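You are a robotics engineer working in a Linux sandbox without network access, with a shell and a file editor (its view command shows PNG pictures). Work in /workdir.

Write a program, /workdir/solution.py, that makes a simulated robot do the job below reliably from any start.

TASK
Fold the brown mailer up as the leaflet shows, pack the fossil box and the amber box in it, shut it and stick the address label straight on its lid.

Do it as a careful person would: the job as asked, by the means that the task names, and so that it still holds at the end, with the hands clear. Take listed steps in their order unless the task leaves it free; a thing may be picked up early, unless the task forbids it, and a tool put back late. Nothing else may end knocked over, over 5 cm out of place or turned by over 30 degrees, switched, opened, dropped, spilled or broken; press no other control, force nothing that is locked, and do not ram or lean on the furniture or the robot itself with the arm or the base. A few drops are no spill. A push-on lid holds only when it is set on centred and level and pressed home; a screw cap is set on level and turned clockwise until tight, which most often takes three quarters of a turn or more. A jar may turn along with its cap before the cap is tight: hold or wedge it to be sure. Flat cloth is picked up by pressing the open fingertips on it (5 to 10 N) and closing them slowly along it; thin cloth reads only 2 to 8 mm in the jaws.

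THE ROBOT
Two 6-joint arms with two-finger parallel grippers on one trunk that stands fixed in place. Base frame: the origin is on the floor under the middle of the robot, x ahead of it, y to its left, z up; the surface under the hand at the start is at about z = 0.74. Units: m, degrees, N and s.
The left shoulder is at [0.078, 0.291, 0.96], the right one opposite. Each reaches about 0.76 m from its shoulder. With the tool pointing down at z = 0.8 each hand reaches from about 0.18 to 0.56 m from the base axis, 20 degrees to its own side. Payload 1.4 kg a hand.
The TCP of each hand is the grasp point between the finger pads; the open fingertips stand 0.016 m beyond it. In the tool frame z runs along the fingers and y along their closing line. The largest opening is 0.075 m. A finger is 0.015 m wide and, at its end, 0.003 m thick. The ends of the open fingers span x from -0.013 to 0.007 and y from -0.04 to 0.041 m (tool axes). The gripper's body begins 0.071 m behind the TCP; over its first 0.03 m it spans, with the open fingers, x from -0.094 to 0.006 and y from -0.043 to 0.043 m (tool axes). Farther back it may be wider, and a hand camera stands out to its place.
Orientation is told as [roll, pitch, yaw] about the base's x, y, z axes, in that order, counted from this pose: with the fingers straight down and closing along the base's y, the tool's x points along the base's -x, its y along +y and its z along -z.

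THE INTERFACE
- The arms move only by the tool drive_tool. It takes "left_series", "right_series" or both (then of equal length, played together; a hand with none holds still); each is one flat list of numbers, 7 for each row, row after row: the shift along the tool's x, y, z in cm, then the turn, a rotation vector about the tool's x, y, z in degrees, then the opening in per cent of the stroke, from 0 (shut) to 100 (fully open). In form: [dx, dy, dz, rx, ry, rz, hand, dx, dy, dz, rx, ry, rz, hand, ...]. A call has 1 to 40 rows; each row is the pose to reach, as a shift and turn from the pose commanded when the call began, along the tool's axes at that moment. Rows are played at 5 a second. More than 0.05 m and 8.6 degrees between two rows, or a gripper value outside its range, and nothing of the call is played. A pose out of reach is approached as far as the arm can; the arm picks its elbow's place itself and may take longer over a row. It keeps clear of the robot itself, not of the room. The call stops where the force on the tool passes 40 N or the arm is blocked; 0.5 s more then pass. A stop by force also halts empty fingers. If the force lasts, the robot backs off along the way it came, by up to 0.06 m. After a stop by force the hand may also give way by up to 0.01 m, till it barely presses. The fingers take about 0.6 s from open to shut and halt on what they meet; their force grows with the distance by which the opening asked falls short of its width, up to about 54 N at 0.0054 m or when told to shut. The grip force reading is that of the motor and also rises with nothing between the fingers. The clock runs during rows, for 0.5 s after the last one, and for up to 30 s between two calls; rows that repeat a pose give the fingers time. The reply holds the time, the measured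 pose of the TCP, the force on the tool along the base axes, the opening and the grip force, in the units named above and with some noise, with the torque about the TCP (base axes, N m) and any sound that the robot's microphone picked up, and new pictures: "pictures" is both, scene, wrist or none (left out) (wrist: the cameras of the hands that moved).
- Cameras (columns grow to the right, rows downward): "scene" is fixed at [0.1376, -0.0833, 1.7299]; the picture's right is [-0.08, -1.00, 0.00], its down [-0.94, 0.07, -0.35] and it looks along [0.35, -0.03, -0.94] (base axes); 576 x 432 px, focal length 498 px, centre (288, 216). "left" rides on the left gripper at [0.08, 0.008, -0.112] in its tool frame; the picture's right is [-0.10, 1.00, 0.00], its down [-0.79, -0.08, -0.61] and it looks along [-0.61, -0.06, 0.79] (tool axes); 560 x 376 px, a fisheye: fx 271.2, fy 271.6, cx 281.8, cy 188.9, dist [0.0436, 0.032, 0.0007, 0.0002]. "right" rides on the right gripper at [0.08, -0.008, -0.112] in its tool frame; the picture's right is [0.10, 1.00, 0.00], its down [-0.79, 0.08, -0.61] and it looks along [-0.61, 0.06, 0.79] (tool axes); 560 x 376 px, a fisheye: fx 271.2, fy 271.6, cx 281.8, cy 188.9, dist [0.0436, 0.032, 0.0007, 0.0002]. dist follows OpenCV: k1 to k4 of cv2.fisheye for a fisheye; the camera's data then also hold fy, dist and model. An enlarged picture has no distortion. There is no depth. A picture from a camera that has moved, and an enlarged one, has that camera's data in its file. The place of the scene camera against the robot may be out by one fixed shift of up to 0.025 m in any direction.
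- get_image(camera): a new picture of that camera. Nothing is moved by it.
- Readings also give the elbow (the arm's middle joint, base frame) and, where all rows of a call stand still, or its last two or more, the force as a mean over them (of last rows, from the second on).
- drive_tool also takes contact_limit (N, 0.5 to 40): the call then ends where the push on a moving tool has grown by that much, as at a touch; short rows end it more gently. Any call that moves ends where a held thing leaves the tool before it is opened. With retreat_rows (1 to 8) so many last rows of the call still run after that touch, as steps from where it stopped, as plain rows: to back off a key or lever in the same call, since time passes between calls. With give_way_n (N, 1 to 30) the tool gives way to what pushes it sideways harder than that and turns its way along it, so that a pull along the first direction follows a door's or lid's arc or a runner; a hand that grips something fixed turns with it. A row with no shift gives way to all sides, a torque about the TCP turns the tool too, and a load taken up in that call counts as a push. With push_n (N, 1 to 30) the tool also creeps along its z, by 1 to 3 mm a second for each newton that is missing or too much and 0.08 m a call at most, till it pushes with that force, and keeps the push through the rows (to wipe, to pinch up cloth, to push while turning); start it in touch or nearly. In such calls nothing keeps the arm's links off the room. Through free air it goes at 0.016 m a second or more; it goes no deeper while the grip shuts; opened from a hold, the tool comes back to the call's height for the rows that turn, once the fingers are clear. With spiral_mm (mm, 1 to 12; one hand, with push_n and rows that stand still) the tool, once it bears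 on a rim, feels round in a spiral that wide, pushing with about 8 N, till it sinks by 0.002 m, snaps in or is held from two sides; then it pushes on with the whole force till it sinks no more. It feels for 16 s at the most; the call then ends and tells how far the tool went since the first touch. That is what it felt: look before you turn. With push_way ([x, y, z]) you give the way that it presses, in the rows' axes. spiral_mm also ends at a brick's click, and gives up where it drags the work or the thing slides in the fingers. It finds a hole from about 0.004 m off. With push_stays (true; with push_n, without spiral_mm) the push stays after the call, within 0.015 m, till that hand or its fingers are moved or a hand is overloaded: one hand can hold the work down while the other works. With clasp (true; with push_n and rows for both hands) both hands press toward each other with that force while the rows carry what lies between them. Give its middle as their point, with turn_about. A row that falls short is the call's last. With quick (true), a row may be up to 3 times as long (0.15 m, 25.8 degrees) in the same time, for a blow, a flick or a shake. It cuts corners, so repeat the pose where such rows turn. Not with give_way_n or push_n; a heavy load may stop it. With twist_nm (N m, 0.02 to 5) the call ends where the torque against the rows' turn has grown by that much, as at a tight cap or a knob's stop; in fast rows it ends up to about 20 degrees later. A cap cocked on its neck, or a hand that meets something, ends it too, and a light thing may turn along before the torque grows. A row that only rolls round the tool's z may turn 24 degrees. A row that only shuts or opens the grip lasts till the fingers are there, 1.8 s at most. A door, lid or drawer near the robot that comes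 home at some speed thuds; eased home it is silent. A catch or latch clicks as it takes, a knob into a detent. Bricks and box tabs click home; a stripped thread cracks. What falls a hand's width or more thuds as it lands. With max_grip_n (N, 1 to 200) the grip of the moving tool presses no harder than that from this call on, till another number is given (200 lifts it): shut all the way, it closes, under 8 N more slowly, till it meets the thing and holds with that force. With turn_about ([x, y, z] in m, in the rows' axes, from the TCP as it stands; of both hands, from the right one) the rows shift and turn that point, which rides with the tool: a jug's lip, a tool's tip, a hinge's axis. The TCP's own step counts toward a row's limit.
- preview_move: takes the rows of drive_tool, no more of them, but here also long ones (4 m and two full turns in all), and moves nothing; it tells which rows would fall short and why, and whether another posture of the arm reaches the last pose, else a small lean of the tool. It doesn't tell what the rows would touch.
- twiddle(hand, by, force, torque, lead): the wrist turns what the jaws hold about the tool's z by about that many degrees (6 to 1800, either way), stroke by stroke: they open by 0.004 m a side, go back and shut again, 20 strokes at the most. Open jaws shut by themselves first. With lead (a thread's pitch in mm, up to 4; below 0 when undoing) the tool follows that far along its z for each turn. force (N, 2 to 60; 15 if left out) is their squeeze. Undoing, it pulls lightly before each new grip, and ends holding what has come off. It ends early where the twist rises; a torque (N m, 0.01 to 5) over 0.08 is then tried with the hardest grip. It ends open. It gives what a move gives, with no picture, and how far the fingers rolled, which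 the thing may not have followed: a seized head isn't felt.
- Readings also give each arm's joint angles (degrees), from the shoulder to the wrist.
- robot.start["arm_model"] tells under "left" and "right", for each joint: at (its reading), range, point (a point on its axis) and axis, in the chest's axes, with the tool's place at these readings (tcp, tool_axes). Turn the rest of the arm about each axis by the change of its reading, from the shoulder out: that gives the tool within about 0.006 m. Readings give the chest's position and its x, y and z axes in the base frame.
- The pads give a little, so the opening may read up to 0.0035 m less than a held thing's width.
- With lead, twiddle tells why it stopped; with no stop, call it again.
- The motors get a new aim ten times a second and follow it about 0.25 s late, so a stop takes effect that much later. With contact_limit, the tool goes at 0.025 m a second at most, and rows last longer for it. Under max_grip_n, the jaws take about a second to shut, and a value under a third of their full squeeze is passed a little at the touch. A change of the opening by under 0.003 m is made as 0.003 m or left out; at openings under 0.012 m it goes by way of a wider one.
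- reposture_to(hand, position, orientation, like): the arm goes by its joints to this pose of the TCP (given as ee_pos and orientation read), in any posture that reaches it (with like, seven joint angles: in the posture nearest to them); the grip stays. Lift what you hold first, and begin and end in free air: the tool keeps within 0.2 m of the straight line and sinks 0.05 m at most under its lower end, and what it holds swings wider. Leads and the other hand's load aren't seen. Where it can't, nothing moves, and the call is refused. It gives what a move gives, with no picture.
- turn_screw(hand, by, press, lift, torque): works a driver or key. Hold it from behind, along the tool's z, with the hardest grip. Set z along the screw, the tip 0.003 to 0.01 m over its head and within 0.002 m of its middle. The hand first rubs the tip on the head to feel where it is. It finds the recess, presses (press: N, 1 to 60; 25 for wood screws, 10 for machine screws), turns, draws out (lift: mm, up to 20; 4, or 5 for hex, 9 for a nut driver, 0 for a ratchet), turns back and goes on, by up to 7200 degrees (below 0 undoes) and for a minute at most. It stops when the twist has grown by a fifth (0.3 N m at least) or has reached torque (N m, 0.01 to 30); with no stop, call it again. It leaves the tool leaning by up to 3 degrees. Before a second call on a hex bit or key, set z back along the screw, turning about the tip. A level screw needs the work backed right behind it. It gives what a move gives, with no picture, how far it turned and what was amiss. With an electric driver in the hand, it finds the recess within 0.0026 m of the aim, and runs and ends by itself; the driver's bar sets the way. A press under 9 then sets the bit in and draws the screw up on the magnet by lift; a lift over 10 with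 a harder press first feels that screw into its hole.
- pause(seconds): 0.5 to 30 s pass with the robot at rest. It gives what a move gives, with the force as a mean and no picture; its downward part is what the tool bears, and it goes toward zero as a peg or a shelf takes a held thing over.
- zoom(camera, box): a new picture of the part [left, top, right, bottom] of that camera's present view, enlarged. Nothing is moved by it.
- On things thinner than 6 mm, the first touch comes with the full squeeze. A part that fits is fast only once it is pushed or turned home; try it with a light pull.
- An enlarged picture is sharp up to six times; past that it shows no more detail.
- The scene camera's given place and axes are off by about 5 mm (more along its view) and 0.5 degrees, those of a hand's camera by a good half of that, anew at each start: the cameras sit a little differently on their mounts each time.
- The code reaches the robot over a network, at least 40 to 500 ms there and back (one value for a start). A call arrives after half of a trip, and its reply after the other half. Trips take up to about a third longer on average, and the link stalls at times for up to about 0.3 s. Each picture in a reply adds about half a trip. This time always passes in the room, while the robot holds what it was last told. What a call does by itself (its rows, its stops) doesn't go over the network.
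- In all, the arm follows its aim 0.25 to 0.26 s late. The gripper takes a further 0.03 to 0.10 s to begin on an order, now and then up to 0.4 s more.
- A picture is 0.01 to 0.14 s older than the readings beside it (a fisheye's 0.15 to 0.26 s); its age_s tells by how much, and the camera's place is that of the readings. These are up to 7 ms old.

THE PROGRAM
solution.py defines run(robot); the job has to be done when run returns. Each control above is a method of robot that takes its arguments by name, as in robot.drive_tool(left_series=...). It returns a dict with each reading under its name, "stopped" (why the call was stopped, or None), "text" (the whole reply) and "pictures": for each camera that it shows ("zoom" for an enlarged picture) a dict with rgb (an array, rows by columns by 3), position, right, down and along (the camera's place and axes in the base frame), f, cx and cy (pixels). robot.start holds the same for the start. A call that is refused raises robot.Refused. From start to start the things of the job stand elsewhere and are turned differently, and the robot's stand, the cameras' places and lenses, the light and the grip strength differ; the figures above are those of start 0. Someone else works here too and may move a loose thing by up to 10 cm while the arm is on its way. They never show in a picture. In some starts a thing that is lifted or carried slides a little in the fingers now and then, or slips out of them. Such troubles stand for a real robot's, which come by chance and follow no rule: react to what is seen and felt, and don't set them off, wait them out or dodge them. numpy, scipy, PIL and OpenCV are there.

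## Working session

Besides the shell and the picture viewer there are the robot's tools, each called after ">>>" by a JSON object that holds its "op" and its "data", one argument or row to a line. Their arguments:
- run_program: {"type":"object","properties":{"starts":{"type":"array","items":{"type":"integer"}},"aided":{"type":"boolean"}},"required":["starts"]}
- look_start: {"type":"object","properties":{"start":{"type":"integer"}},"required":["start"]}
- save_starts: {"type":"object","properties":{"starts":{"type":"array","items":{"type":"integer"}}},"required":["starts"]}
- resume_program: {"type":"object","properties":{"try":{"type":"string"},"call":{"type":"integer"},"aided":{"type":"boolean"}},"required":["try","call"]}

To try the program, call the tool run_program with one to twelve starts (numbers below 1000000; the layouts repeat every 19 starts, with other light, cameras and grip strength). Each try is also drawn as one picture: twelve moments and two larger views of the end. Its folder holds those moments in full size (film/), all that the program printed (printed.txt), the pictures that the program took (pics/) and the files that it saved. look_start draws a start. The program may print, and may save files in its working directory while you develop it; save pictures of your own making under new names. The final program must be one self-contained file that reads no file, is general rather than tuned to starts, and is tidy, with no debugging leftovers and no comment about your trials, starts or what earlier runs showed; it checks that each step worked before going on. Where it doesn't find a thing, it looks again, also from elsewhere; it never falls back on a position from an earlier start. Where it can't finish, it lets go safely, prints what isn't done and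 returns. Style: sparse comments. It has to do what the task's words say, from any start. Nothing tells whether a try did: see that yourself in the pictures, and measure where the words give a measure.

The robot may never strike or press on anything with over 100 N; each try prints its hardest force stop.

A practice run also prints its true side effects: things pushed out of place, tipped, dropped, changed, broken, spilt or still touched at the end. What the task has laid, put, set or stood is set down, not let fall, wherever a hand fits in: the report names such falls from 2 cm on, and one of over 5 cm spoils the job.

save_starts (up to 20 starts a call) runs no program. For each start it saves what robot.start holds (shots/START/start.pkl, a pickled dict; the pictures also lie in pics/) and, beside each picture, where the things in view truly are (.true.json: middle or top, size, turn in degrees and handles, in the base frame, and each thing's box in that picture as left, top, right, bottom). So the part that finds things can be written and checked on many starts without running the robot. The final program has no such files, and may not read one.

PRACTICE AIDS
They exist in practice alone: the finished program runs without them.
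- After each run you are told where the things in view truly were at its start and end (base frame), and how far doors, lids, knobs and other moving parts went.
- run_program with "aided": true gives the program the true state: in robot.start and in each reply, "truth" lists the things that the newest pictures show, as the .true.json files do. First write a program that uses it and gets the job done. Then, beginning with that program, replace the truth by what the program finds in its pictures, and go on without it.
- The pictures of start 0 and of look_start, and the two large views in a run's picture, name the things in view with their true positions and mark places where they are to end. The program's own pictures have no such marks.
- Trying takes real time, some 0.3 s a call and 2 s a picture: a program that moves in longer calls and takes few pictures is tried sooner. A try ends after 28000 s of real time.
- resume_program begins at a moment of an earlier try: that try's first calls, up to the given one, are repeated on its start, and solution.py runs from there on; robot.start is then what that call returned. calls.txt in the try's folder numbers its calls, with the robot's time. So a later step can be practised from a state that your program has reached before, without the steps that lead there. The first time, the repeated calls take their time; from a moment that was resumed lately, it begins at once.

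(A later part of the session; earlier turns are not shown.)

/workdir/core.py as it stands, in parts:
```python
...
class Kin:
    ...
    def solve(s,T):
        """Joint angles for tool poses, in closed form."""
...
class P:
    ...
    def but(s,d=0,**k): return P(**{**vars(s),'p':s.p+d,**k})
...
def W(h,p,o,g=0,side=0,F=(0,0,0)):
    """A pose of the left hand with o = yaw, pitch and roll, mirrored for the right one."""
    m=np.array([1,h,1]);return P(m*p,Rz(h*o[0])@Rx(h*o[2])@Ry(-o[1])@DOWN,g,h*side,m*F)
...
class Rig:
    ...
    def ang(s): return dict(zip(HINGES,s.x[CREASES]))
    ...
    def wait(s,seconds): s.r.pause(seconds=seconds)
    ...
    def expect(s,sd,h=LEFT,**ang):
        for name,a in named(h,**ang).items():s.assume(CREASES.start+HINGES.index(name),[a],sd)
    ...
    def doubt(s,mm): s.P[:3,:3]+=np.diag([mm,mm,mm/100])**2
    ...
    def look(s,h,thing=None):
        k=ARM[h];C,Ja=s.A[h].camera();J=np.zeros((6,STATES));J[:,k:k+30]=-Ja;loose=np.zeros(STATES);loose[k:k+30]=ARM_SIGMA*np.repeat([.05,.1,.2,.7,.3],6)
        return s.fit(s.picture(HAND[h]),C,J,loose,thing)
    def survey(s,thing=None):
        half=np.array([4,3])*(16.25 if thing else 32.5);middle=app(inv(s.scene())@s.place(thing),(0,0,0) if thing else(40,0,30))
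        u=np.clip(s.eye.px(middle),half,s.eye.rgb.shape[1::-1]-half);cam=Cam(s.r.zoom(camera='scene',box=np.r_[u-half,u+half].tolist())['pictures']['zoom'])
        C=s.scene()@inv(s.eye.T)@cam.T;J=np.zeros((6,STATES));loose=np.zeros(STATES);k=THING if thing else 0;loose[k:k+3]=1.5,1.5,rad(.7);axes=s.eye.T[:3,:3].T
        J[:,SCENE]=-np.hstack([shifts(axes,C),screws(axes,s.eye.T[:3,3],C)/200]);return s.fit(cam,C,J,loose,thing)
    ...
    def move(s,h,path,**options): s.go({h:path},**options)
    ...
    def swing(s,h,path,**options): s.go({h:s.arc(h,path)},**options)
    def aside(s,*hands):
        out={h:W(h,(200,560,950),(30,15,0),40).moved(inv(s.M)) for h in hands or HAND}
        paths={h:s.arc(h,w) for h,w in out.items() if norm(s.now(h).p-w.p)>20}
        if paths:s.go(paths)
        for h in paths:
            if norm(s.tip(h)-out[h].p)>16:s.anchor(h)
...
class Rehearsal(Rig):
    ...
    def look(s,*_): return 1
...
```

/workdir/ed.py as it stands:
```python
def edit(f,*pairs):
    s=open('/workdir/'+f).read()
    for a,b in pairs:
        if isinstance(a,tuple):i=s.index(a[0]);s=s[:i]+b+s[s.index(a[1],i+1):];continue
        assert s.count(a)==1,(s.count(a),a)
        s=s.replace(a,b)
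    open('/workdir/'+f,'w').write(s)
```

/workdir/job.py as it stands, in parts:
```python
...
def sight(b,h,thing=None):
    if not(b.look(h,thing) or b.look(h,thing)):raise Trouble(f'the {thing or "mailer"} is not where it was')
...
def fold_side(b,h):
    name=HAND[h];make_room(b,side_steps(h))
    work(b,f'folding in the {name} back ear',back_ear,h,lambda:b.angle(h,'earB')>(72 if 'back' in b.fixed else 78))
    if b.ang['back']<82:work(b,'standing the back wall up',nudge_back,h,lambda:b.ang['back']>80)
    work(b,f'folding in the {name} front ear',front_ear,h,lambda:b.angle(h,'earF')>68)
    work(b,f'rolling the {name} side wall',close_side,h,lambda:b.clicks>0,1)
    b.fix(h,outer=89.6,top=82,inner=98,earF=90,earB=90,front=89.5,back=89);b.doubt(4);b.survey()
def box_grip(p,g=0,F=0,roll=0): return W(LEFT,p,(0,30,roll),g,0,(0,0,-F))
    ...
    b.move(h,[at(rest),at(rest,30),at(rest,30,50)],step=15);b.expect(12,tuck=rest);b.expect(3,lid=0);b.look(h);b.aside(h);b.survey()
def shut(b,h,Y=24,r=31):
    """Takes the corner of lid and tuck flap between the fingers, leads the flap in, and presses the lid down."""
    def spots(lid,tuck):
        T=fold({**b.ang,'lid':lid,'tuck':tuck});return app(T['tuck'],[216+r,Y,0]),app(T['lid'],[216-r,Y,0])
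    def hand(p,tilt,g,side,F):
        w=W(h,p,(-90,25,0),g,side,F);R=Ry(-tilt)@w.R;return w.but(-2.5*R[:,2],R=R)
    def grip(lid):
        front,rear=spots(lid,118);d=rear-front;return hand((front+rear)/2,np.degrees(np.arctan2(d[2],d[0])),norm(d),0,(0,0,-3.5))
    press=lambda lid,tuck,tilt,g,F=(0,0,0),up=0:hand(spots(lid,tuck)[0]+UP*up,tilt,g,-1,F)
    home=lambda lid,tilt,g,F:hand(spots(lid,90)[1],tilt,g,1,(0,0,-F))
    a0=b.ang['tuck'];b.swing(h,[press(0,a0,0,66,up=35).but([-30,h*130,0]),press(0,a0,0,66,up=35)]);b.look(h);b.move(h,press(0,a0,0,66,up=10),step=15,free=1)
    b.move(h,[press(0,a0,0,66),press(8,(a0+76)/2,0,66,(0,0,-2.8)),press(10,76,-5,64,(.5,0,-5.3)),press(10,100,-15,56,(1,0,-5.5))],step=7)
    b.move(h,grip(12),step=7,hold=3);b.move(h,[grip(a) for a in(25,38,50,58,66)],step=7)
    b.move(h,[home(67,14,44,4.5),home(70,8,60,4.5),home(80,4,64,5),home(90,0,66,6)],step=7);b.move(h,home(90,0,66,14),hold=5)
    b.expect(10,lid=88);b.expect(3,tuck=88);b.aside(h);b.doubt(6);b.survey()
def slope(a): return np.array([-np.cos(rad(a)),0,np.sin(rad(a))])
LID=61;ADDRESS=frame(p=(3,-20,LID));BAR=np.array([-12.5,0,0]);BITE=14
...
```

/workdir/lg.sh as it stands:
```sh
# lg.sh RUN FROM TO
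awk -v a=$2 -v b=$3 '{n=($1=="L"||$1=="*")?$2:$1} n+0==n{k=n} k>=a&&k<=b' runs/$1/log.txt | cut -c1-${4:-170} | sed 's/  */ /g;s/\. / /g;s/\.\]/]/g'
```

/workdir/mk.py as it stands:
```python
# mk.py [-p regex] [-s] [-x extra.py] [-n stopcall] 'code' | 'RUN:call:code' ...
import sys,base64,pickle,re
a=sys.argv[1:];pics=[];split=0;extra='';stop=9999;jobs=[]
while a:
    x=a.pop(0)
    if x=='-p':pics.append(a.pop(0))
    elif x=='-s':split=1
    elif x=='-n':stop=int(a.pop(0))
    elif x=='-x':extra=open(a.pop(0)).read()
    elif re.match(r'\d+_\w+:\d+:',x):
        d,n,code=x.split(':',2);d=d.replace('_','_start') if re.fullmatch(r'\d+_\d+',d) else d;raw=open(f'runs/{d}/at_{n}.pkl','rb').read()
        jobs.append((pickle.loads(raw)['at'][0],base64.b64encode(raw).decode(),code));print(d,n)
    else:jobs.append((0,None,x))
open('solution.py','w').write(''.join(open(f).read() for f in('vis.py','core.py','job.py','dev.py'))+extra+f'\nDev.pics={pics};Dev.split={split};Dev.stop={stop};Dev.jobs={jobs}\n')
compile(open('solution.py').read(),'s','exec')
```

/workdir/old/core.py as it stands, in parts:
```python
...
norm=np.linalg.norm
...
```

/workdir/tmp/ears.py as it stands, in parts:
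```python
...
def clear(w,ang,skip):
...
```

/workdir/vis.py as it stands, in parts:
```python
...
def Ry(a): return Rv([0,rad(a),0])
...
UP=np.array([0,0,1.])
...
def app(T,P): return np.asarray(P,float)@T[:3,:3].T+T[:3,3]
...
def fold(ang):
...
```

```bash
cd /workdir && bash lg.sh 082_start14 434 480 200;  bash lg.sh 082_start16 429 480 200; ls runs | grep -E "^07|^06" ; python3 mk.py -p '^shut' -s '082_0:459:rest(b,8,9)'
```

```text
 L 434 scene 206/0.66 [420 54 29] err [1.3 4.8 1.4] tuck=40 wingL=88 wingR=93(92)
* 434 bending the tuck flap ok [420 54 29] tuck=40 wingL=88 wingR=93(92)
* STAGE 8 call 434 t 1077.2 shut_lid
 436 let_go<shut_lid r [-53 -43 39] err [ 1.1 -0.5 -1.1] F [-0.3 -0 0.5] w 36.4
 437 let_go<shut_lid r [-53 -73 106] err [-1.1 0.8 -0.2] F [ 0.1 -0.2 0.1] w 36.4
 L 439 scene 254/0.65 [420 54 30] err [1.1 5.3 0.7] tuck=39 wingL=88 wingR=93
 440 shut<loud l [ 39 25 226] err [ 0.7 -0.5 1.4] F [-0.1 -0.1 -0.4] w 65.7
 L 441 left 118/0.65 [420 55 30] err [0.7 5.7 0.6] tip [ 0.9 -0.8 -0.2] tuck=39(42) wingL=88(88) wingR=93(92)
 442 shut<loud l [ 39 25 201] err [ 0.1 -1.1 -0.4] F [0 0.3 0.3] w 65.7
 443 shut<loud l [ 10 25 156] err [-4.9 2.8 5.4] F [ 1.4 -1 -7.5] w 56.5
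 444 shut<loud l [ 27 25 139] err [-11.3 3 8.8] F [ 1.3 -1.1 -6.5] w 34.7
 445 shut<loud l [-25 25 84] err [ -8.7 7.8 -12 ] F [ 0.7 0.2 -0.7] w 34.3
 446 shut<loud l [-17 25 65] err [0 7.5 3 ] F [ 0.8 -2.4 -9.9] w 66.5
 447 shut<loud l [-17 25 65] err [-0.8 6.6 2.4] F [ 0.8 -2.2 -17.5] w 66.5
 L 450 scene 156/0.40 [429 61 27] err [-2.3 3.1 1.5] lid=58 tuck=88 wingL=88 wingR=93
* 450 shutting the lid NOT OK [429 61 27] lid=58 tuck=88 wingL=88 wingR=93
* END 450 Unfinished('shutting the lid') [('rest', 969), ('shut_lid', 896), ('attempt', 961), ('attempt', 586)]
* truth 
 L 429 scene 172/0.59 [412 16 29] err [11.8 -3.1 -0.9] tuck=39 wingL=88 wingR=91(89)
* 429 bending the tuck flap ok [412 16 29] tuck=39 wingL=88 wingR=91(89)
* STAGE 8 call 429 t 1215.5 shut_lid
 431 let_go<shut_lid r [-57 -45 39] err [ 3.6 -1.3 -0.2] F [-0.5 0.2 0.3] w 36.0
 432 let_go<shut_lid r [-57 -75 106] err [-0 0.6 -0 ] F [-0 -0.1 0.1] w 36.0
 L 434 scene 211/0.58 [412 16 29] err [11.9 -3.3 -0.5] tuck=38 wingL=88 wingR=91
 435 shut<loud l [ 39 25 226] err [-0.8 -0.4 4.6] F [ 0.1 -0.4 -1.5] w 66.2
 L 436 left 126/0.64 [411 17 29] err [11.2 -2.1 -0.6] tip [ 1.1 -2 -0.1] tuck=39(41) wingL=87(87) wingR=91(89)
 437 shut<loud l [ 39 25 201] err [-0.1 -0.7 1.1] F [ 0 0 -0.3] w 66.2
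 438 shut<loud l [ 10 25 156] err [-1.5 0.2 8.2] F [ 0.8 -1 -8.3] w 56.2
 439 shut<loud l [ 27 25 139] err [-7.2 0.1 11.7] F [ 0.7 -1.1 -7.3] w 34.9
 440 shut<loud l [-25 25 84] err [-7.7 4.4 -9 ] F [ 1 0.2 -1.6] w 34.6
 441 shut<loud l [-17 25 65] err [2.3 7 3.5] F [ 0.4 -2.3 -9.5] w 67.0
 442 shut<loud l [-17 25 65] err [3.3 7.5 3.7] F [ 0.3 -2.4 -17.6] w 67.0
 L 445 scene 151/0.39 [419 23 28] err [ 7.6 -4.8 -0.4] lid=57 tuck=88 wingL=87 wingR=91
* 445 shutting the lid NOT OK [419 23 28] lid=57 tuck=88 wingL=87 wingR=91
* END 445 Unfinished('shutting the lid') [('rest', 969), ('shut_lid', 896), ('attempt', 961), ('attempt', 586)]
* truth 
060_start15
061_start15
062_start15
063_start15
064_start15
065_start15
066_start15
067_start15
068_start15
069_start15
070_start15
071_start15
072_start15
073_start15
074_start15
075_start15
076_start15
077_start0
077_start13
077_start15
077_start4
077_start7
077_start9
078_start9
079_start13
079_start4
079_start9
082_start0 459
```

>>> {"op": "resume_program", "data": {
  "try": "082_start0",
  "call": 459,
  "aided": true
}}

```text
start 0: the program ran to its end; ended at 1290 s after 27 calls; force stops 0; side effects: none; picture: runs/083_start0/film.png
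truly, at the start (base frame, m): brown mailer middle [0.432, -0.033, 0.741], turned -110.0 degrees; fossil box middle [0.532, 0.252, 0.753], turned -103.0 degrees; brown mailer inside top [0.436, -0.034, 0.743], turned -110.0 degrees; amber box middle [0.438, 0.273, 0.753], turned -103.0 degrees; address label middle [0.471, -0.367, 0.815], turned -55.0 degrees; brown mailer right front ear middle [0.319, -0.105, 0.741], turned to -0.0 degrees (shut 90.0, open 0.0); brown mailer right wall top middle [0.383, -0.172, 0.741], turned to 0.0 degrees (shut 90.0, open 0.0); brown mailer right outer wall middle [0.394, -0.141, 0.741], turned to -0.0 degrees (shut 90.0, open 0.0); brown mailer right inner wall middle [0.372, -0.203, 0.741], turned to 0.0 degrees (shut 90.0, open 0.0); brown mailer front wall middle [0.354, -0.005, 0.741], turned to 0.0 degrees (shut 90.0, open 0.0); brown mailer right back ear middle [0.474, -0.16, 0.741], turned to 0.0 degrees (shut 90.0, open 0.0); brown mailer left front ear middle [0.39, 0.095, 0.741], turned to -0.0 degrees (shut 90.0, open 0.0); brown mailer back wall middle [0.511, -0.061, 0.741], turned to -0.0 degrees (shut 90.0, open 0.0); brown mailer right lid wing middle [0.557, -0.179, 0.741], turned to 0.0 degrees (shut 90.0, open 0.0); brown mailer left wall top middle [0.482, 0.107, 0.741], turned to 0.0 degrees (shut 90.0, open 0.0); brown mailer left outer wall middle [0.471, 0.076, 0.741], turned to -0.0 degrees (shut 90.0, open 0.0)
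truly, at the end (base frame, m): brown mailer middle [0.437, 0.06, 0.741], turned -64.0 degrees; address label middle [0.471, -0.367, 0.815], turned -55.0 degrees; label feeder middle [0.508, -0.341, 0.777], turned -55.0 degrees
truly, parts that move: brown mailer right front ear turns from 90 (shut) to 0 (open) degrees: -0 at the start, -0 to 142 on the way, 89.5 at the end; brown mailer right wall top turns from 90 (shut) to 0 (open) degrees: 0 at the start, -0.2 to 99.3 on the way, 80.7 at the end; brown mailer right outer wall turns from 90 (shut) to 0 (open) degrees: -0 at the start, -0 to 90.4 on the way, 89.6 at the end; brown mailer right inner wall turns from 90 (shut) to 0 (open) degrees: 0 at the start, -2.8 to 109.6 on the way, 98.5 at the end; brown mailer front wall turns from 90 (shut) to 0 (open) degrees: 0 at the start, 0 to 97.1 on the way, 91.2 at the end; brown mailer right back ear turns from 90 (shut) to 0 (open) degrees: 0 at the start, -21.6 to 153 on the way, 89.5 at the end; brown mailer left front ear turns from 90 (shut) to 0 (open) degrees: -0 at the start, -1.3 to 146.6 on the way, 89.5 at the end; brown mailer back wall turns from 90 (shut) to 0 (open) degrees: -0 at the start, -0 to 145.5 on the way, 91.3 at the end
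```

```bash
cd /workdir && cat runs/083_start0/log.txt | cut -c1-220; ls runs/083_start0/pics; cat mont.py show.sh
```

```text
* STAGE 8 call 459 t 1228.9 shut_lid
   461 let_go<shut_lid r [-56. -44.  39.] err [ 0.8  0.4 -1.6] F [-0.3 -0.3  0.8] w 36.2
   462 let_go<shut_lid r [-56. -74. 106.] err [-2.3  0.7 -3.2] F [ 0.1 -0.4  1.1] w 36.2
 L 464 scene  235/0.53  [423.  54.  30.] err [1.9 2.4 0.7] tuck=36 wingL=90 wingR=97
   465 shut<loud l [ 40.  25. 227.] err [ 0.2 -1.2  4.6] F [ 0.  -0.2 -1.4] w 65.9 tuck=38 wingL=86 wingR=96
 L 466 left  94/0.55  [423.  54.  30.] err [2.  1.9 0.7] tip [ 1.   1.1 -0.3] tuck=36(38) wingL=89(86) wingR=97(96)
   467 shut<loud l [ 40.  25. 202.] err [-1.5  0.  -2.4] F [0.2 0.3 0.8] w 65.9 tuck=38 wingL=86 wingR=96
   468 shut<loud l [ 40.  25. 192.] err [-0.8  0.1  0.2] F [ 0.1 -0.  -0.1] w 65.9 tuck=38 wingL=86 wingR=96
   469 shut<loud l [ 15.  25. 180.] err [ 5.2  3.2 -1.6] F [-0.9 -0.6 -2.5] w 65.9 tuck=44 lid=10 wingL=86 wingR=96
   470 shut<loud l [  8.  25. 168.] err [-2.   3.8 -1.6] F [ 0.8 -0.5 -5.2] w 63.0 tuck=62 lid=17 wingL=86 wingR=96
   471 shut<loud l [ 10.  25. 156.] err [-5.1  3.5  8.4] F [ 1.2 -1.5 -8.7] w 56.0 tuck=65 lid=18 wingL=86 wingR=96
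   472 shut<loud l [ 27.  25. 139.] err [-13.    4.   12.5] F [ 1.4 -1.6 -7.8] w 35.2 tuck=68 lid=23 wingL=86 wingR=96
   473 shut<loud l [ 10.  25. 131.] err [-13.5   5.1   0.5] F [ 2.  -0.8 -4.6] w 34.9 tuck=55 lid=46 wingL=88 wingR=96
   474 shut<loud l [ -5.  25. 119.] err [-9.3  6.1 -5.4] F [ 1.3 -0.3 -2.8] w 34.9 tuck=51 lid=60 wingL=88 wingR=96
   475 shut<loud l [-16.  25. 105.] err [-7.3  6.6 -7. ] F [ 0.9 -0.3 -2.4] w 34.9 tuck=48 lid=70 wingL=88 wingR=96
   476 shut<loud l [-21.  25.  95.] err [ -7.2   7.2 -10.6] F [ 0.3  0.4 -0.6] w 34.9 tuck=47 lid=78 wingL=89 wingR=96
   477 shut<loud l [-25.  25.  84.] err [ -7.2   8.  -13.2] F [-0.3  0.8  0.6] w 34.9 tuck=46 lid=85 wingL=89 wingR=96
   478 shut<loud l [-11.  25.  93.] err [-6.   7.9 -8.6] F [ 0.4 -0.1 -2.5] w 44.8 tuck=42 lid=78 wingL=89 wingR=96
   479 shut<loud l [-12.  25.  90.] err [-1.7  8.2 -7.1] F [-0.5 -0.1 -2.4] w 59.8 tuck=41 lid=78 wingL=89 wingR=96
   480 shut<loud l [-16.  25.  78.] err [-1.8  9.3 -6.3] F [-0.4 -0.5 -3.4] w 62.7 tuck=41 lid=86 wingL=89 wingR=96
   481 shut<loud l [-17.  25.  65.] err [0.8 9.3 3.5] F [  0.7  -2.8 -10.3] w 65.6 tuck=33 lid=87 wingL=89 wingR=96
   482 shut<loud l [-17.  25.  65.] err [0.9 9.3 3.2] F [  0.6  -2.7 -18.1] w 65.6 tuck=25 lid=87 wingL=89 wingR=96
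 L 485 scene  192/0.44  [434.  61.  26.] err [-3.3  0.9  0.2] lid=57 tuck=88 wingL=89 wingR=96
* 485 shutting the lid NOT OK [434.  61.  26.] lid=57 tuck=88 wingL=89 wingR=96
* END 485 Unfinished('shutting the lid') [('rest', 969), ('shut_lid', 896), ('attempt', 961), ('attempt', 586)]
* truth 
513_zoom.json
513_zoom.png
518_zoom.json
518_zoom.png
519_left.json
519_left.png
519_scene.json
519_scene.png
520_left.json
520_left.png
521_left.json
521_left.png
521_scene.json
521_scene.png
522_left.json
522_left.png
522_scene.json
522_scene.png
523_left.json
523_left.png
523_scene.json
523_scene.png
524_left.json
524_left.png
524_scene.json
524_scene.png
525_left.json
525_left.png
525_scene.json
525_scene.png
526_left.json
526_left.png
526_scene.json
526_scene.png
527_left.json
527_left.png
527_scene.json
527_scene.png
528_left.json
528_left.png
528_scene.json
528_scene.png
529_left.json
529_left.png
529_scene.json
529_scene.png
530_left.json
530_left.png
530_scene.json
530_scene.png
531_left.json
531_left.png
531_scene.json
531_scene.png
532_left.json
532_left.png
532_scene.json
532_scene.png
533_left.json
533_left.png
533_scene.json
533_scene.png
534_left.json
534_left.png
534_scene.json
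534_scene.png
535_left.json
535_left.png
535_scene.json
535_scene.png
536_left.json
536_left.png
536_scene.json
536_scene.png
539_zoom.json
539_zoom.png
540_scene.json
540_scene.png
import sys,cv2,numpy as np,glob
# mont.py out ncols scale files...
out,nc,sc=sys.argv[1],int(sys.argv[2]),float(sys.argv[3])
fs=sys.argv[4:]
ims=[]
for f in fs:
    im=cv2.imread(f)
    im=cv2.resize(im,None,fx=sc,fy=sc,interpolation=cv2.INTER_AREA if sc<1 else cv2.INTER_CUBIC)
    cv2.putText(im,f.split('/')[-1][:-4],(3,14),0,.5,(0,255,255),1)
    ims.append(im)
H=max(i.shape[0] for i in ims);W=max(i.shape[1] for i in ims)
nr=-(-len(ims)//nc)
o=np.zeros((H*nr,W*nc,3),np.uint8)
for k,im in enumerate(ims): o[k//nc*H:k//nc*H+im.shape[0],k%nc*W:k%nc*W+im.shape[1]]=im
cv2.imwrite(out,o)
# show.sh pattern ncols scale nlast
d=$(ls -d runs/* | tail -1); echo $d; cat $d/log.txt
python3 mont.py tmp/a.png ${2:-4} ${3:-.5} $(ls $d/pics/*$1.png | grep -v /000_ | tail -${4:-12})
```

```bash
cd /workdir && P=runs/083_start0/pics; python3 mont.py tmp/a.png 3 .8 $P/52{1,3,4,5,6,8}_left.png $P/53{0,1,4}_left.png; python3 - <<'E'
import cv2,numpy as np
P='/workdir/runs/083_start0/pics/'
ims=[cv2.resize(cv2.imread(P+f'{n}_scene.png')[130:330,120:340],None,fx=2,fy=2,interpolation=cv2.INTER_CUBIC) for n in(521,524,526,530,534,540)]
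cv2.imwrite('/workdir/tmp/b.png',np.vstack([np.hstack(ims[:3]),np.hstack(ims[3:])]))
E
```

```text
(no output)
```

View /workdir/tmp/a.png

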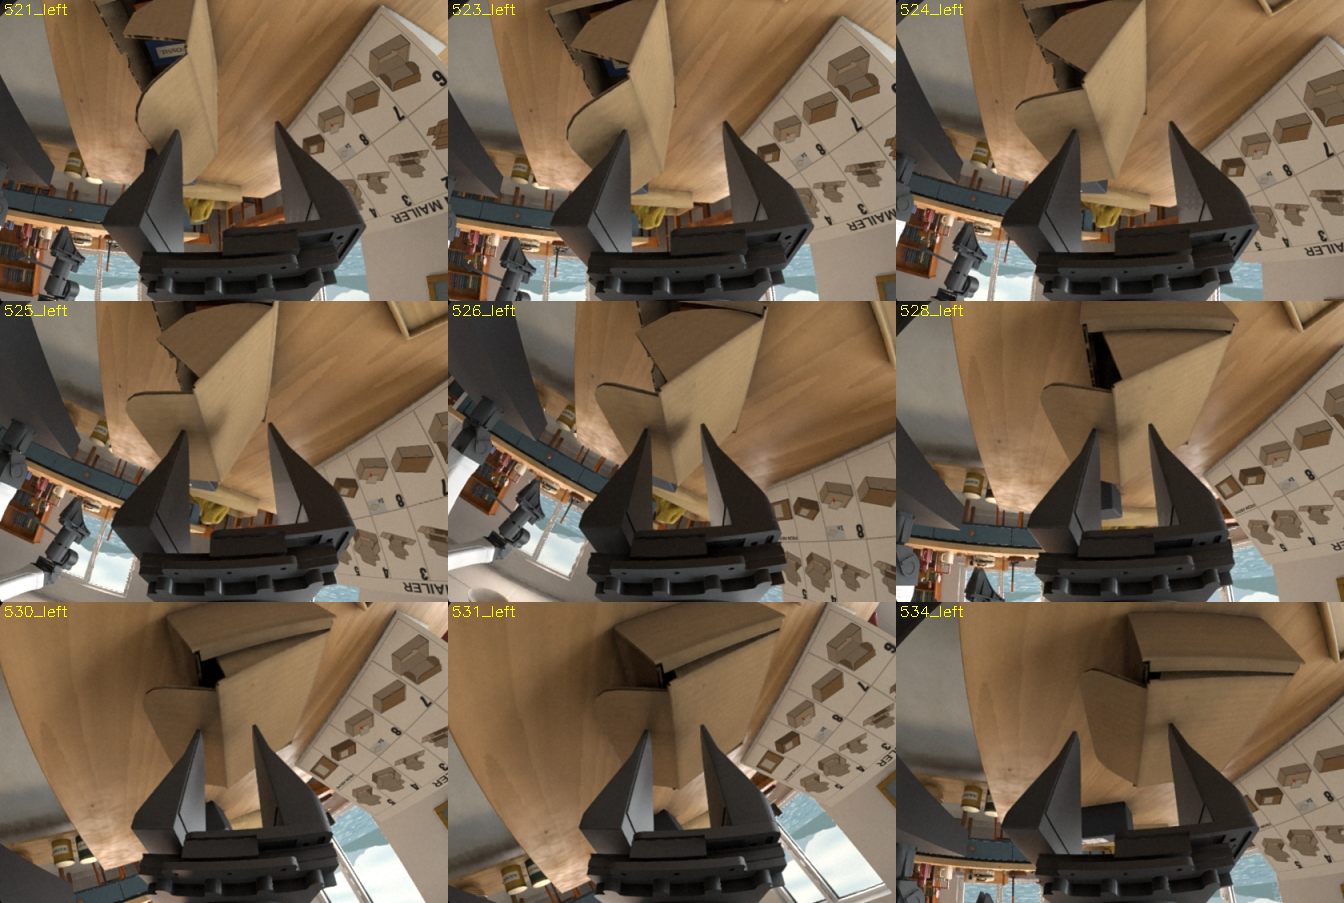

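View /workdir/tmp/b.png

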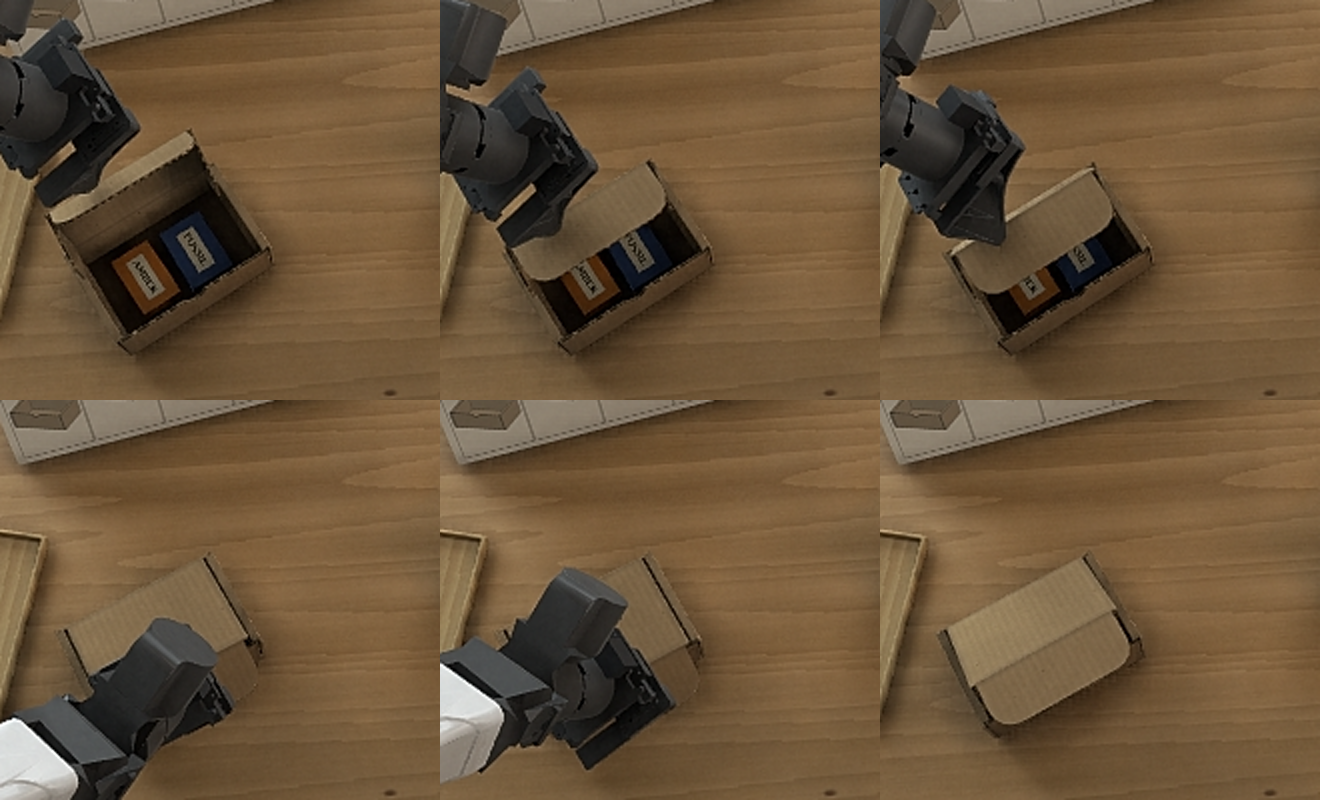

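```bash
cd /workdir && cut -c1-220 runs/070_start15/log.txt | head -50; grep -n "def shut" -A22 runs/070_start15/solution.py | cut -c1-260; sed -n 1,60p vis.py | cut -c1-260
```

```text
look scene 348 n 176 M [390.  -34.3] [-5.8] ([0.389, -0.033], -5.0) front=89 back=89 tuck=36(40) earFL=90 earBL=90 wingL=95(92) outerL=90(90) topL=82(81) innerL=98(98) earFR=90 earBR=90 wingR=84(91) outerR=90(90) topR=82
CHECKPOINT s call 348
 r t 865.3 want [ 36.1 -25.1 207.5] err [0.1 3.  0.4] rot [ 0.6  0.  -0.1] F [ 0.  -0.6  0.1] w 65.8
   t 865.3 [0.389, -0.033, 0.741] -5.0 0 back=89 innerL=98 wingL=92 outerL=90 topL=81 earBR=90 wingR=91 topR=82 tuck=40
 r t 868.7 want [  3.1 -25.1 153.3] err [-1.1 -1.4 -1.1] rot [-0.1 -0.2 -0. ] F [ 1.1  0.2 -4.4] w 63.0
   t 868.7 [0.389, -0.033, 0.741] -5.0 0 back=91 front=90 wingL=92 topL=81 lid=12 earBR=90 innerR=97 wingR=91 outerR=90 topR=82 tuck=103
 r t 870.4 want [ 25.2 -25.1 133.7] err [-6.2 -1.4  2.4] rot [-0.2  1.5 -0.3] F [ 0.8  0.3 -4.2] w 41.4
   t 870.4 [0.389, -0.033, 0.741] -5.0 0 back=91 front=90 wingL=92 topL=81 lid=14 earBR=90 innerR=97 wingR=91 outerR=90 topR=82 tuck=113
   t 870.4 [0.389, -0.033, 0.741] -5.0 0 back=91 front=90 wingL=92 lid=14 earBR=90 earFR=90 innerR=97 wingR=91 outerR=90 topR=82 tuck=113
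 r t 873.2 want [-13.6 -25.1  99.8] err [-6.  -0.1 -1.2] rot [ 0.5  1.5 -0.1] F [ 1.4  0.2 -4.5] w 41.8
   t 873.2 [0.389, -0.033, 0.741] -5.0 0 back=91 front=90 wingL=92 lid=53 earBR=90 earFR=90 innerR=97 wingR=91 outerR=90 topR=82 tuck=115
   TEXT ['stopped in row 4 (right hand): the held thing left the tool; the commanded pose is now the measured one']
 r t 876.8 want [-22.5 -25.1  76.6] err [-3.3  1.4 -0.7] rot [0.4 0.7 0.4] F [ 1.5  0.2 -4.6] w 41.3
   t 876.8 [0.395, -0.032, 0.741] -5.0 0 back=90 front=90 wingL=92 lid=73 earBR=90 earFR=90 innerR=97 wingR=91 outerR=90 topR=82 tuck=109
   t 876.8 [0.395, -0.032, 0.741] -5.0 0 back=90 front=90 wingL=92 lid=73 earBR=90 earFR=90 innerR=97 wingR=91 outerR=90 topR=82 tuck=109
 r t 878.7 want [ -5.6 -25.1  87.2] err [-3.7 -2.6 -7.6] rot [-0.3  1.3  0.2] F [-1.1 -1.  -0.8] w 57.8
   t 878.7 [0.383, -0.037, 0.741] -8.0 0 back=91 front=89 wingL=92 lid=76 earBR=90 earFR=90 innerR=97 wingR=91 outerR=90 topR=82 tuck=100
 r t 880.2 want [-10.  -25.1  65.1] err [-3.9 -3.6 -2.2] rot [-0.5  0.8  0. ] F [ 0.3  0.4 -5.9] w 62.4
   t 880.2 [0.38, -0.04, 0.741] -8.0 0 back=91 front=89 wingL=92 lid=91 earBR=90 earFR=90 innerR=97 wingR=91 outerR=90 topR=82 tuck=88
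 r t 882.7 want [-10.  -25.1  65.1] err [-5.  -1.7 -2. ] rot [-0.1  1.5  0.2] F [  0.5   0.  -13.8] w 62.2
   t 882.7 [0.38, -0.04, 0.741] -8.0 0 back=91 front=89 wingL=92 lid=91 earBR=90 earFR=90 innerR=97 wingR=91 outerR=90 topR=82 tuck=88
   t 882.7 [0.38, -0.04, 0.741] -8.0 0 back=91 front=89 wingL=92 lid=91 earBR=90 earFR=90 innerR=97 wingR=91 outerR=90 topR=82 tuck=88
   t 885.7 [0.38, -0.04, 0.741] -8.0 0 back=91 front=89 topL=81 lid=91 earBR=90 earFR=90 innerR=97 wingR=91 outerR=90 topR=82 tuck=88
   t 891.3 [0.38, -0.04, 0.741] -8.0 0 innerL=98 wingL=92 outerL=90 topL=81 earBR=90 earFR=90 innerR=97 wingR=91 outerR=90 topR=82
CHECKPOINT t call 366
614:def shut(b,s,Y=24,lean=25):
615-    def spots(lid,tuck,r=38,e=38):
616-        T=fold({**b.ang,'lid':lid,'tuck':tuck});return app(T['tuck'],[216+r,Y,0]),app(T['lid'],[216-e,Y,0])
617-    def hand(p,tilt,g,side,F,**ang):
618-        w=W(s,p,(-90,lean,0),g,side,F);w.R=Ry(-tilt)@w.R;return w.but(-2.5*w.R[:,2]).having(**ang)
619-    def press(lid,tuck,tilt,g,F,up=0):return hand(spots(lid,tuck)[0]+UP*up,tilt,g,-1,F,lid=lid,tuck=tuck)
620-    def grip(lid,tuck,F):
621-        A,C=spots(lid,tuck);d=C-A;return hand((A+C)/2,np.degrees(np.arctan2(d[2],d[0])),norm(d),0,F,lid=lid,tuck=tuck)
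622-    def home(lid,tilt,g,F):return hand(spots(lid,90)[1],tilt,g,1,(0,0,-F),lid=lid,tuck=180-lid)
623-    go=lambda w,**k:mv(b,s,w,**{'step':7,'quiet':False,'pictures':'wrist',**k});a0=b.ang['tuck']
624-    go([press(0,a0,0,66,(0,0,0),45),press(0,a0,0,66,(0,0,0),10)],step=15,free=1)
625-    go([press(0,a0,0,66,(0,0,0)),press(8,(a0+76)/2,0,66,(0,0,-2.3)),press(10,76,-5,66,(.5,0,-4.5)),press(10,100,-15,62,(1,0,-4.7))])
626-    go(grip(12,118,(0,0,-3.5)),hold=3);b.zoom()
627-
628-    go([grip(a,118,(0,0,-3.5)) for a in(25,38,50)]);go([grip(a,118,(0,0,-3.5)) for a in(58,68)]);b.zoom()
629-    go(home(70,10,58,4.5));go([home(80,5,62,5),home(90,0,64,6)]);go(home(90,0,64,14),hold=5);b.zoom()
630-    rise(b,s,110);b.zoom()
631-# development harness (not part of the final program)
632-import pickle,base64,traceback
633-class Counted:
634-    def __init__(s,r,n=0): s.r_=r;s.n=n;s.start=r.start;s.Refused=r.Refused
635-    def __getattr__(s,k):
636-        def f(**a):
import re
from contextlib import suppress
from copy import copy
from functools import partial
from itertools import product
import cv2
import numpy as np
from scipy.ndimage import uniform_filter
from scipy.spatial.distance import cdist
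from scipy.spatial.transform import Rotation as Rot
rad=np.radians
def Rv(v): return Rot.from_rotvec(v).as_matrix()
def rv(R): return Rot.from_matrix(R).as_rotvec()
def Rx(a): return Rv([rad(a),0,0])
def Ry(a): return Rv([0,rad(a),0])
def Rz(a): return Rv([0,0,rad(a)])
UP=np.array([0,0,1.])
def unit(v): return v/np.linalg.norm(v,axis=-1,keepdims=True)
def frame(R=np.eye(3),p=(0,0,0)):
    T=np.eye(4);T[:3,:3]=R;T[:3,3]=p;return T
def app(T,P): return np.asarray(P,float)@T[:3,:3].T+T[:3,3]
inv=np.linalg.inv;norm=np.linalg.norm
CARD=2.8
def _panels():
    def sym(h): return h+[(x,-y) for x,y in h[::-1]]
    notch=[(-112.6+10*np.sin(a),10*np.cos(a)) for a in rad([0,30,60,85])]
    ear=[(56,82.4),(56.4,128.4),(60,132.2),(94.8,132.2),(108.5,107),(110.2,82.4)]
    wing=[(115.5,74.7),(116.5,82),(120,90),(126,98),(135,106.5),(146,114.5),(158.8,122.2),(192.4,122.2),(208.5,74.7)]
    P={'base':(None,0,0,sym([(-54,85.6),(54,85.6)])),
       'front':('base',0,-54,sym([(-54,82.4),(-112.6,82.4)]+notch)),
       'back':('base',0,54,sym([(54,82.4),(112.9,82.4)])),
       'lid':('back',0,112.9,sym([(112.9,74.7),(216,74.7)])),
       'tuck':('lid',0,216,sym([(216,69.3),(250,69.3),(258,66.5),(265,60),(268.4,50)]))}
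    for s,k in((1,'L'),(-1,'R')):
        m=lambda pts,sx=1:[(sx*x,s*y) for x,y in pts]
        tab=lambda c:[(c+9.5,207.2),(c+8,209.8),(c-8,209.8),(c-9.5,207.2)]
        P['earF'+k]=('front',1,s*82.4,m(ear,-1));P['earB'+k]=('back',1,s*82.4,m(ear))
        P['wing'+k]=('lid',1,s*74.7,m(wing))
        P['outer'+k]=('base',1,s*85.6,m([(-54,85.6),(-55,90),(-55,144.7),(55,144.7),(55,90),(54,85.6)]))
        P['top'+k]=('outer'+k,1,s*144.7,m([(-51,144.7),(51,144.7),(51,151.5),(-51,151.5)]))
        P['inner'+k]=('top'+k,1,s*151.5,m([(-51,151.5),(51,151.5),(48,207.2)]+tab(28)+tab(-28)+[(-48,207.2)]))
    return P
PANELS=_panels(); NAMES=list(PANELS)
SLOTS=[[(x+a*11.1,y+b*2.15) for a,b in((-1,-1),(1,-1),(1,1),(-1,1))] for x in(-28.2,28.2) for y in(-78.7,78.7)]
MAP=np.full((1700,1800),-1,np.int16)
def _cell(P): return (np.asarray(P)[...,:2]+[130,225])*4
for i,n in enumerate(NAMES): cv2.fillPoly(MAP,[np.round((_cell(PANELS[n][3])[:,::-1]-.5)*16).astype('i4')],i,shift=4)
for sl in SLOTS: cv2.fillPoly(MAP,[np.round((_cell(sl)[:,::-1]-.5)*16).astype('i4')],-1,shift=4)
def panel_at(P):
    c=np.clip(np.nan_to_num(_cell(P)),0,[1699,1799]).astype(int); return MAP[c[...,0],c[...,1]]
def fold(ang):
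    T={}
    for n,(par,ax,at,_) in PANELS.items():
        if par is None: T[n]=np.eye(4);continue
        a=rad(ang.get(n,0))*np.sign(at); c,s=np.cos(a),np.sin(a)
        R=np.eye(3);R[ax,ax]=R[2,2]=c;R[2,ax]=s;R[ax,2]=-s
        p=np.array([0,0,CARD/2]);p[ax]=at
        T[n]=T[par]@frame(R,p-R@p)
    return T
def _edges(step=2.5):
```

```bash
cd /workdir && python3 - <<'E'
from ed import edit
edit('job.py',(("def shut(b,h","def slope(a)"),'''def shut(b,h,Y=24,r=35):
    """Takes the corner of lid and tuck flap between the fingers, leads the flap in, and presses the lid down."""
    def spots(lid,tuck,off=0):
        T=fold({**b.ang,'lid':lid,'tuck':tuck});return app(T['tuck'],[216+r,Y,-off]),app(T['lid'],[216-r,Y,0]),app(T['lid'],[(112.9,Y,0),(216,Y,0)])
    def hand(p,tilt,g,side,F):
        w=W(h,p,(-90,25,0),g,side,F);R=Ry(-tilt)@w.R;return w.but(-2.5*R[:,2],R=R)
    def press(lid,tuck,tilt,g,moments=(0,0),off=0):
        p,_,hinges=spots(lid,tuck,off);Fx,Fz=np.linalg.solve(np.cross([0,-1,0],p-hinges)[:,::2],moments);return hand(p,tilt,g,-1,(Fx,0,Fz))
    def grip(lid):
        front,rear,hinges=spots(lid,118);p=(front+rear)/2;d=rear-front;x,_,z=hinges[0]-p;down=min(4.5,200/x)
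        return hand(p,np.degrees(np.arctan2(d[2],d[0])),norm(d),0,((200-down*x)/z,0,-down))
    home=lambda lid,tilt,g,F:hand(spots(lid,90)[1],tilt,g,1,(0,0,-F));clear=lambda off:press(b.ang['lid'],b.ang['tuck'],0,66,off=off)
    b.swing(h,[clear(12).but([-30,h*130,30]),clear(12).but(UP*30)]);b.expect(4,lid=b.ang['lid']);sight(b,h);b.move(h,clear(10),step=15,free=1)
    a0=b.ang['tuck'];lid=b.ang['lid']+12;first=[clear(0),press(lid,a0+10,0,66,(170,55))]
    b.move(h,first+[press(lid,a,(60-a)/3,66-(a-60)/5,(170,165*min(1,(a-a0)/(.8*a0+10)))) for a in np.linspace(a0+25,112,4)],step=6,hold=2)
    b.move(h,grip(lid),step=7,hold=3);b.expect(6,lid=lid);b.expect(12,tuck=112);b.look(h)
    b.move(h,[grip(a) for a in np.linspace(lid,66,5)[1:]],step=7,hold=2);b.expect(5,lid=66);b.expect(8,tuck=114);b.look(h)
    b.move(h,[home(67,14,46,4.5),home(70,8,60,4.5),home(80,4,64,5),home(90,0,66,6)],step=7);b.move(h,home(90,0,66,14),hold=5);b.wait(10)
    b.expect(10,lid=88);b.expect(3,tuck=88);b.aside(h);b.doubt(6);b.survey()
'''),("front=89.5,back=89)","front=89.5,back=89.5)"))
E
python3 mk.py -p '^shut' -s '082_0:459:rest(b,8)' '082_14:434:rest(b,8)' '082_16:429:rest(b,8)'
```

```text
082_start0 459
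082_start14 434
082_start16 429
```

>>> {"op": "resume_program", "data": {
  "try": "082_start0",
  "call": 459,
  "aided": true
}}

```text
start 0: the program ran to its end; ended at 1409 s after 72 calls; force stops 0; side effects: none; picture: runs/084_start0/film.png
truly, at the start (base frame, m): brown mailer middle [0.432, -0.033, 0.741], turned -110.0 degrees; fossil box middle [0.532, 0.252, 0.753], turned -103.0 degrees; brown mailer inside top [0.436, -0.034, 0.743], turned -110.0 degrees; amber box middle [0.438, 0.273, 0.753], turned -103.0 degrees; address label middle [0.471, -0.367, 0.815], turned -55.0 degrees; brown mailer right front ear middle [0.319, -0.105, 0.741], turned to -0.0 degrees (shut 90.0, open 0.0); brown mailer right wall top middle [0.383, -0.172, 0.741], turned to 0.0 degrees (shut 90.0, open 0.0); brown mailer right outer wall middle [0.394, -0.141, 0.741], turned to -0.0 degrees (shut 90.0, open 0.0); brown mailer right inner wall middle [0.372, -0.203, 0.741], turned to 0.0 degrees (shut 90.0, open 0.0); brown mailer front wall middle [0.354, -0.005, 0.741], turned to 0.0 degrees (shut 90.0, open 0.0); brown mailer right back ear middle [0.474, -0.16, 0.741], turned to 0.0 degrees (shut 90.0, open 0.0); brown mailer left front ear middle [0.39, 0.095, 0.741], turned to -0.0 degrees (shut 90.0, open 0.0); brown mailer back wall middle [0.511, -0.061, 0.741], turned to -0.0 degrees (shut 90.0, open 0.0); brown mailer right lid wing middle [0.557, -0.179, 0.741], turned to 0.0 degrees (shut 90.0, open 0.0); brown mailer left wall top middle [0.482, 0.107, 0.741], turned to 0.0 degrees (shut 90.0, open 0.0); brown mailer left outer wall middle [0.471, 0.076, 0.741], turned to -0.0 degrees (shut 90.0, open 0.0)
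truly, at the end (base frame, m): address label middle [0.434, 0.036, 0.8], turned -59.0 degrees; label feeder middle [0.508, -0.341, 0.777], turned -55.0 degrees
truly, parts that move: brown mailer right front ear turns from 90 (shut) to 0 (open) degrees: -0 at the start, -0 to 89.5 on the way, 89.5 at the end; brown mailer right wall top turns from 90 (shut) to 0 (open) degrees: 0 at the start, 0 to 80.7 on the way, 80.7 at the end; brown mailer right outer wall turns from 90 (shut) to 0 (open) degrees: -0 at the start, -0 to 89.6 on the way, 89.6 at the end; brown mailer right inner wall turns from 90 (shut) to 0 (open) degrees: 0 at the start, 0 to 98.5 on the way, 98.5 at the end; brown mailer front wall turns from 90 (shut) to 0 (open) degrees: 0 at the start, 0 to 90.9 on the way, 89.2 at the end; brown mailer right back ear turns from 90 (shut) to 0 (open) degrees: 0 at the start, 0 to 0 on the way, 0 at the end; brown mailer left front ear turns from 90 (shut) to 0 (open) degrees: -0 at the start, -0 to 89.5 on the way, 89.5 at the end; brown mailer back wall turns from 90 (shut) to 0 (open) degrees: -0 at the start, -0 to 91.3 on the way, 91.2 at the end
```

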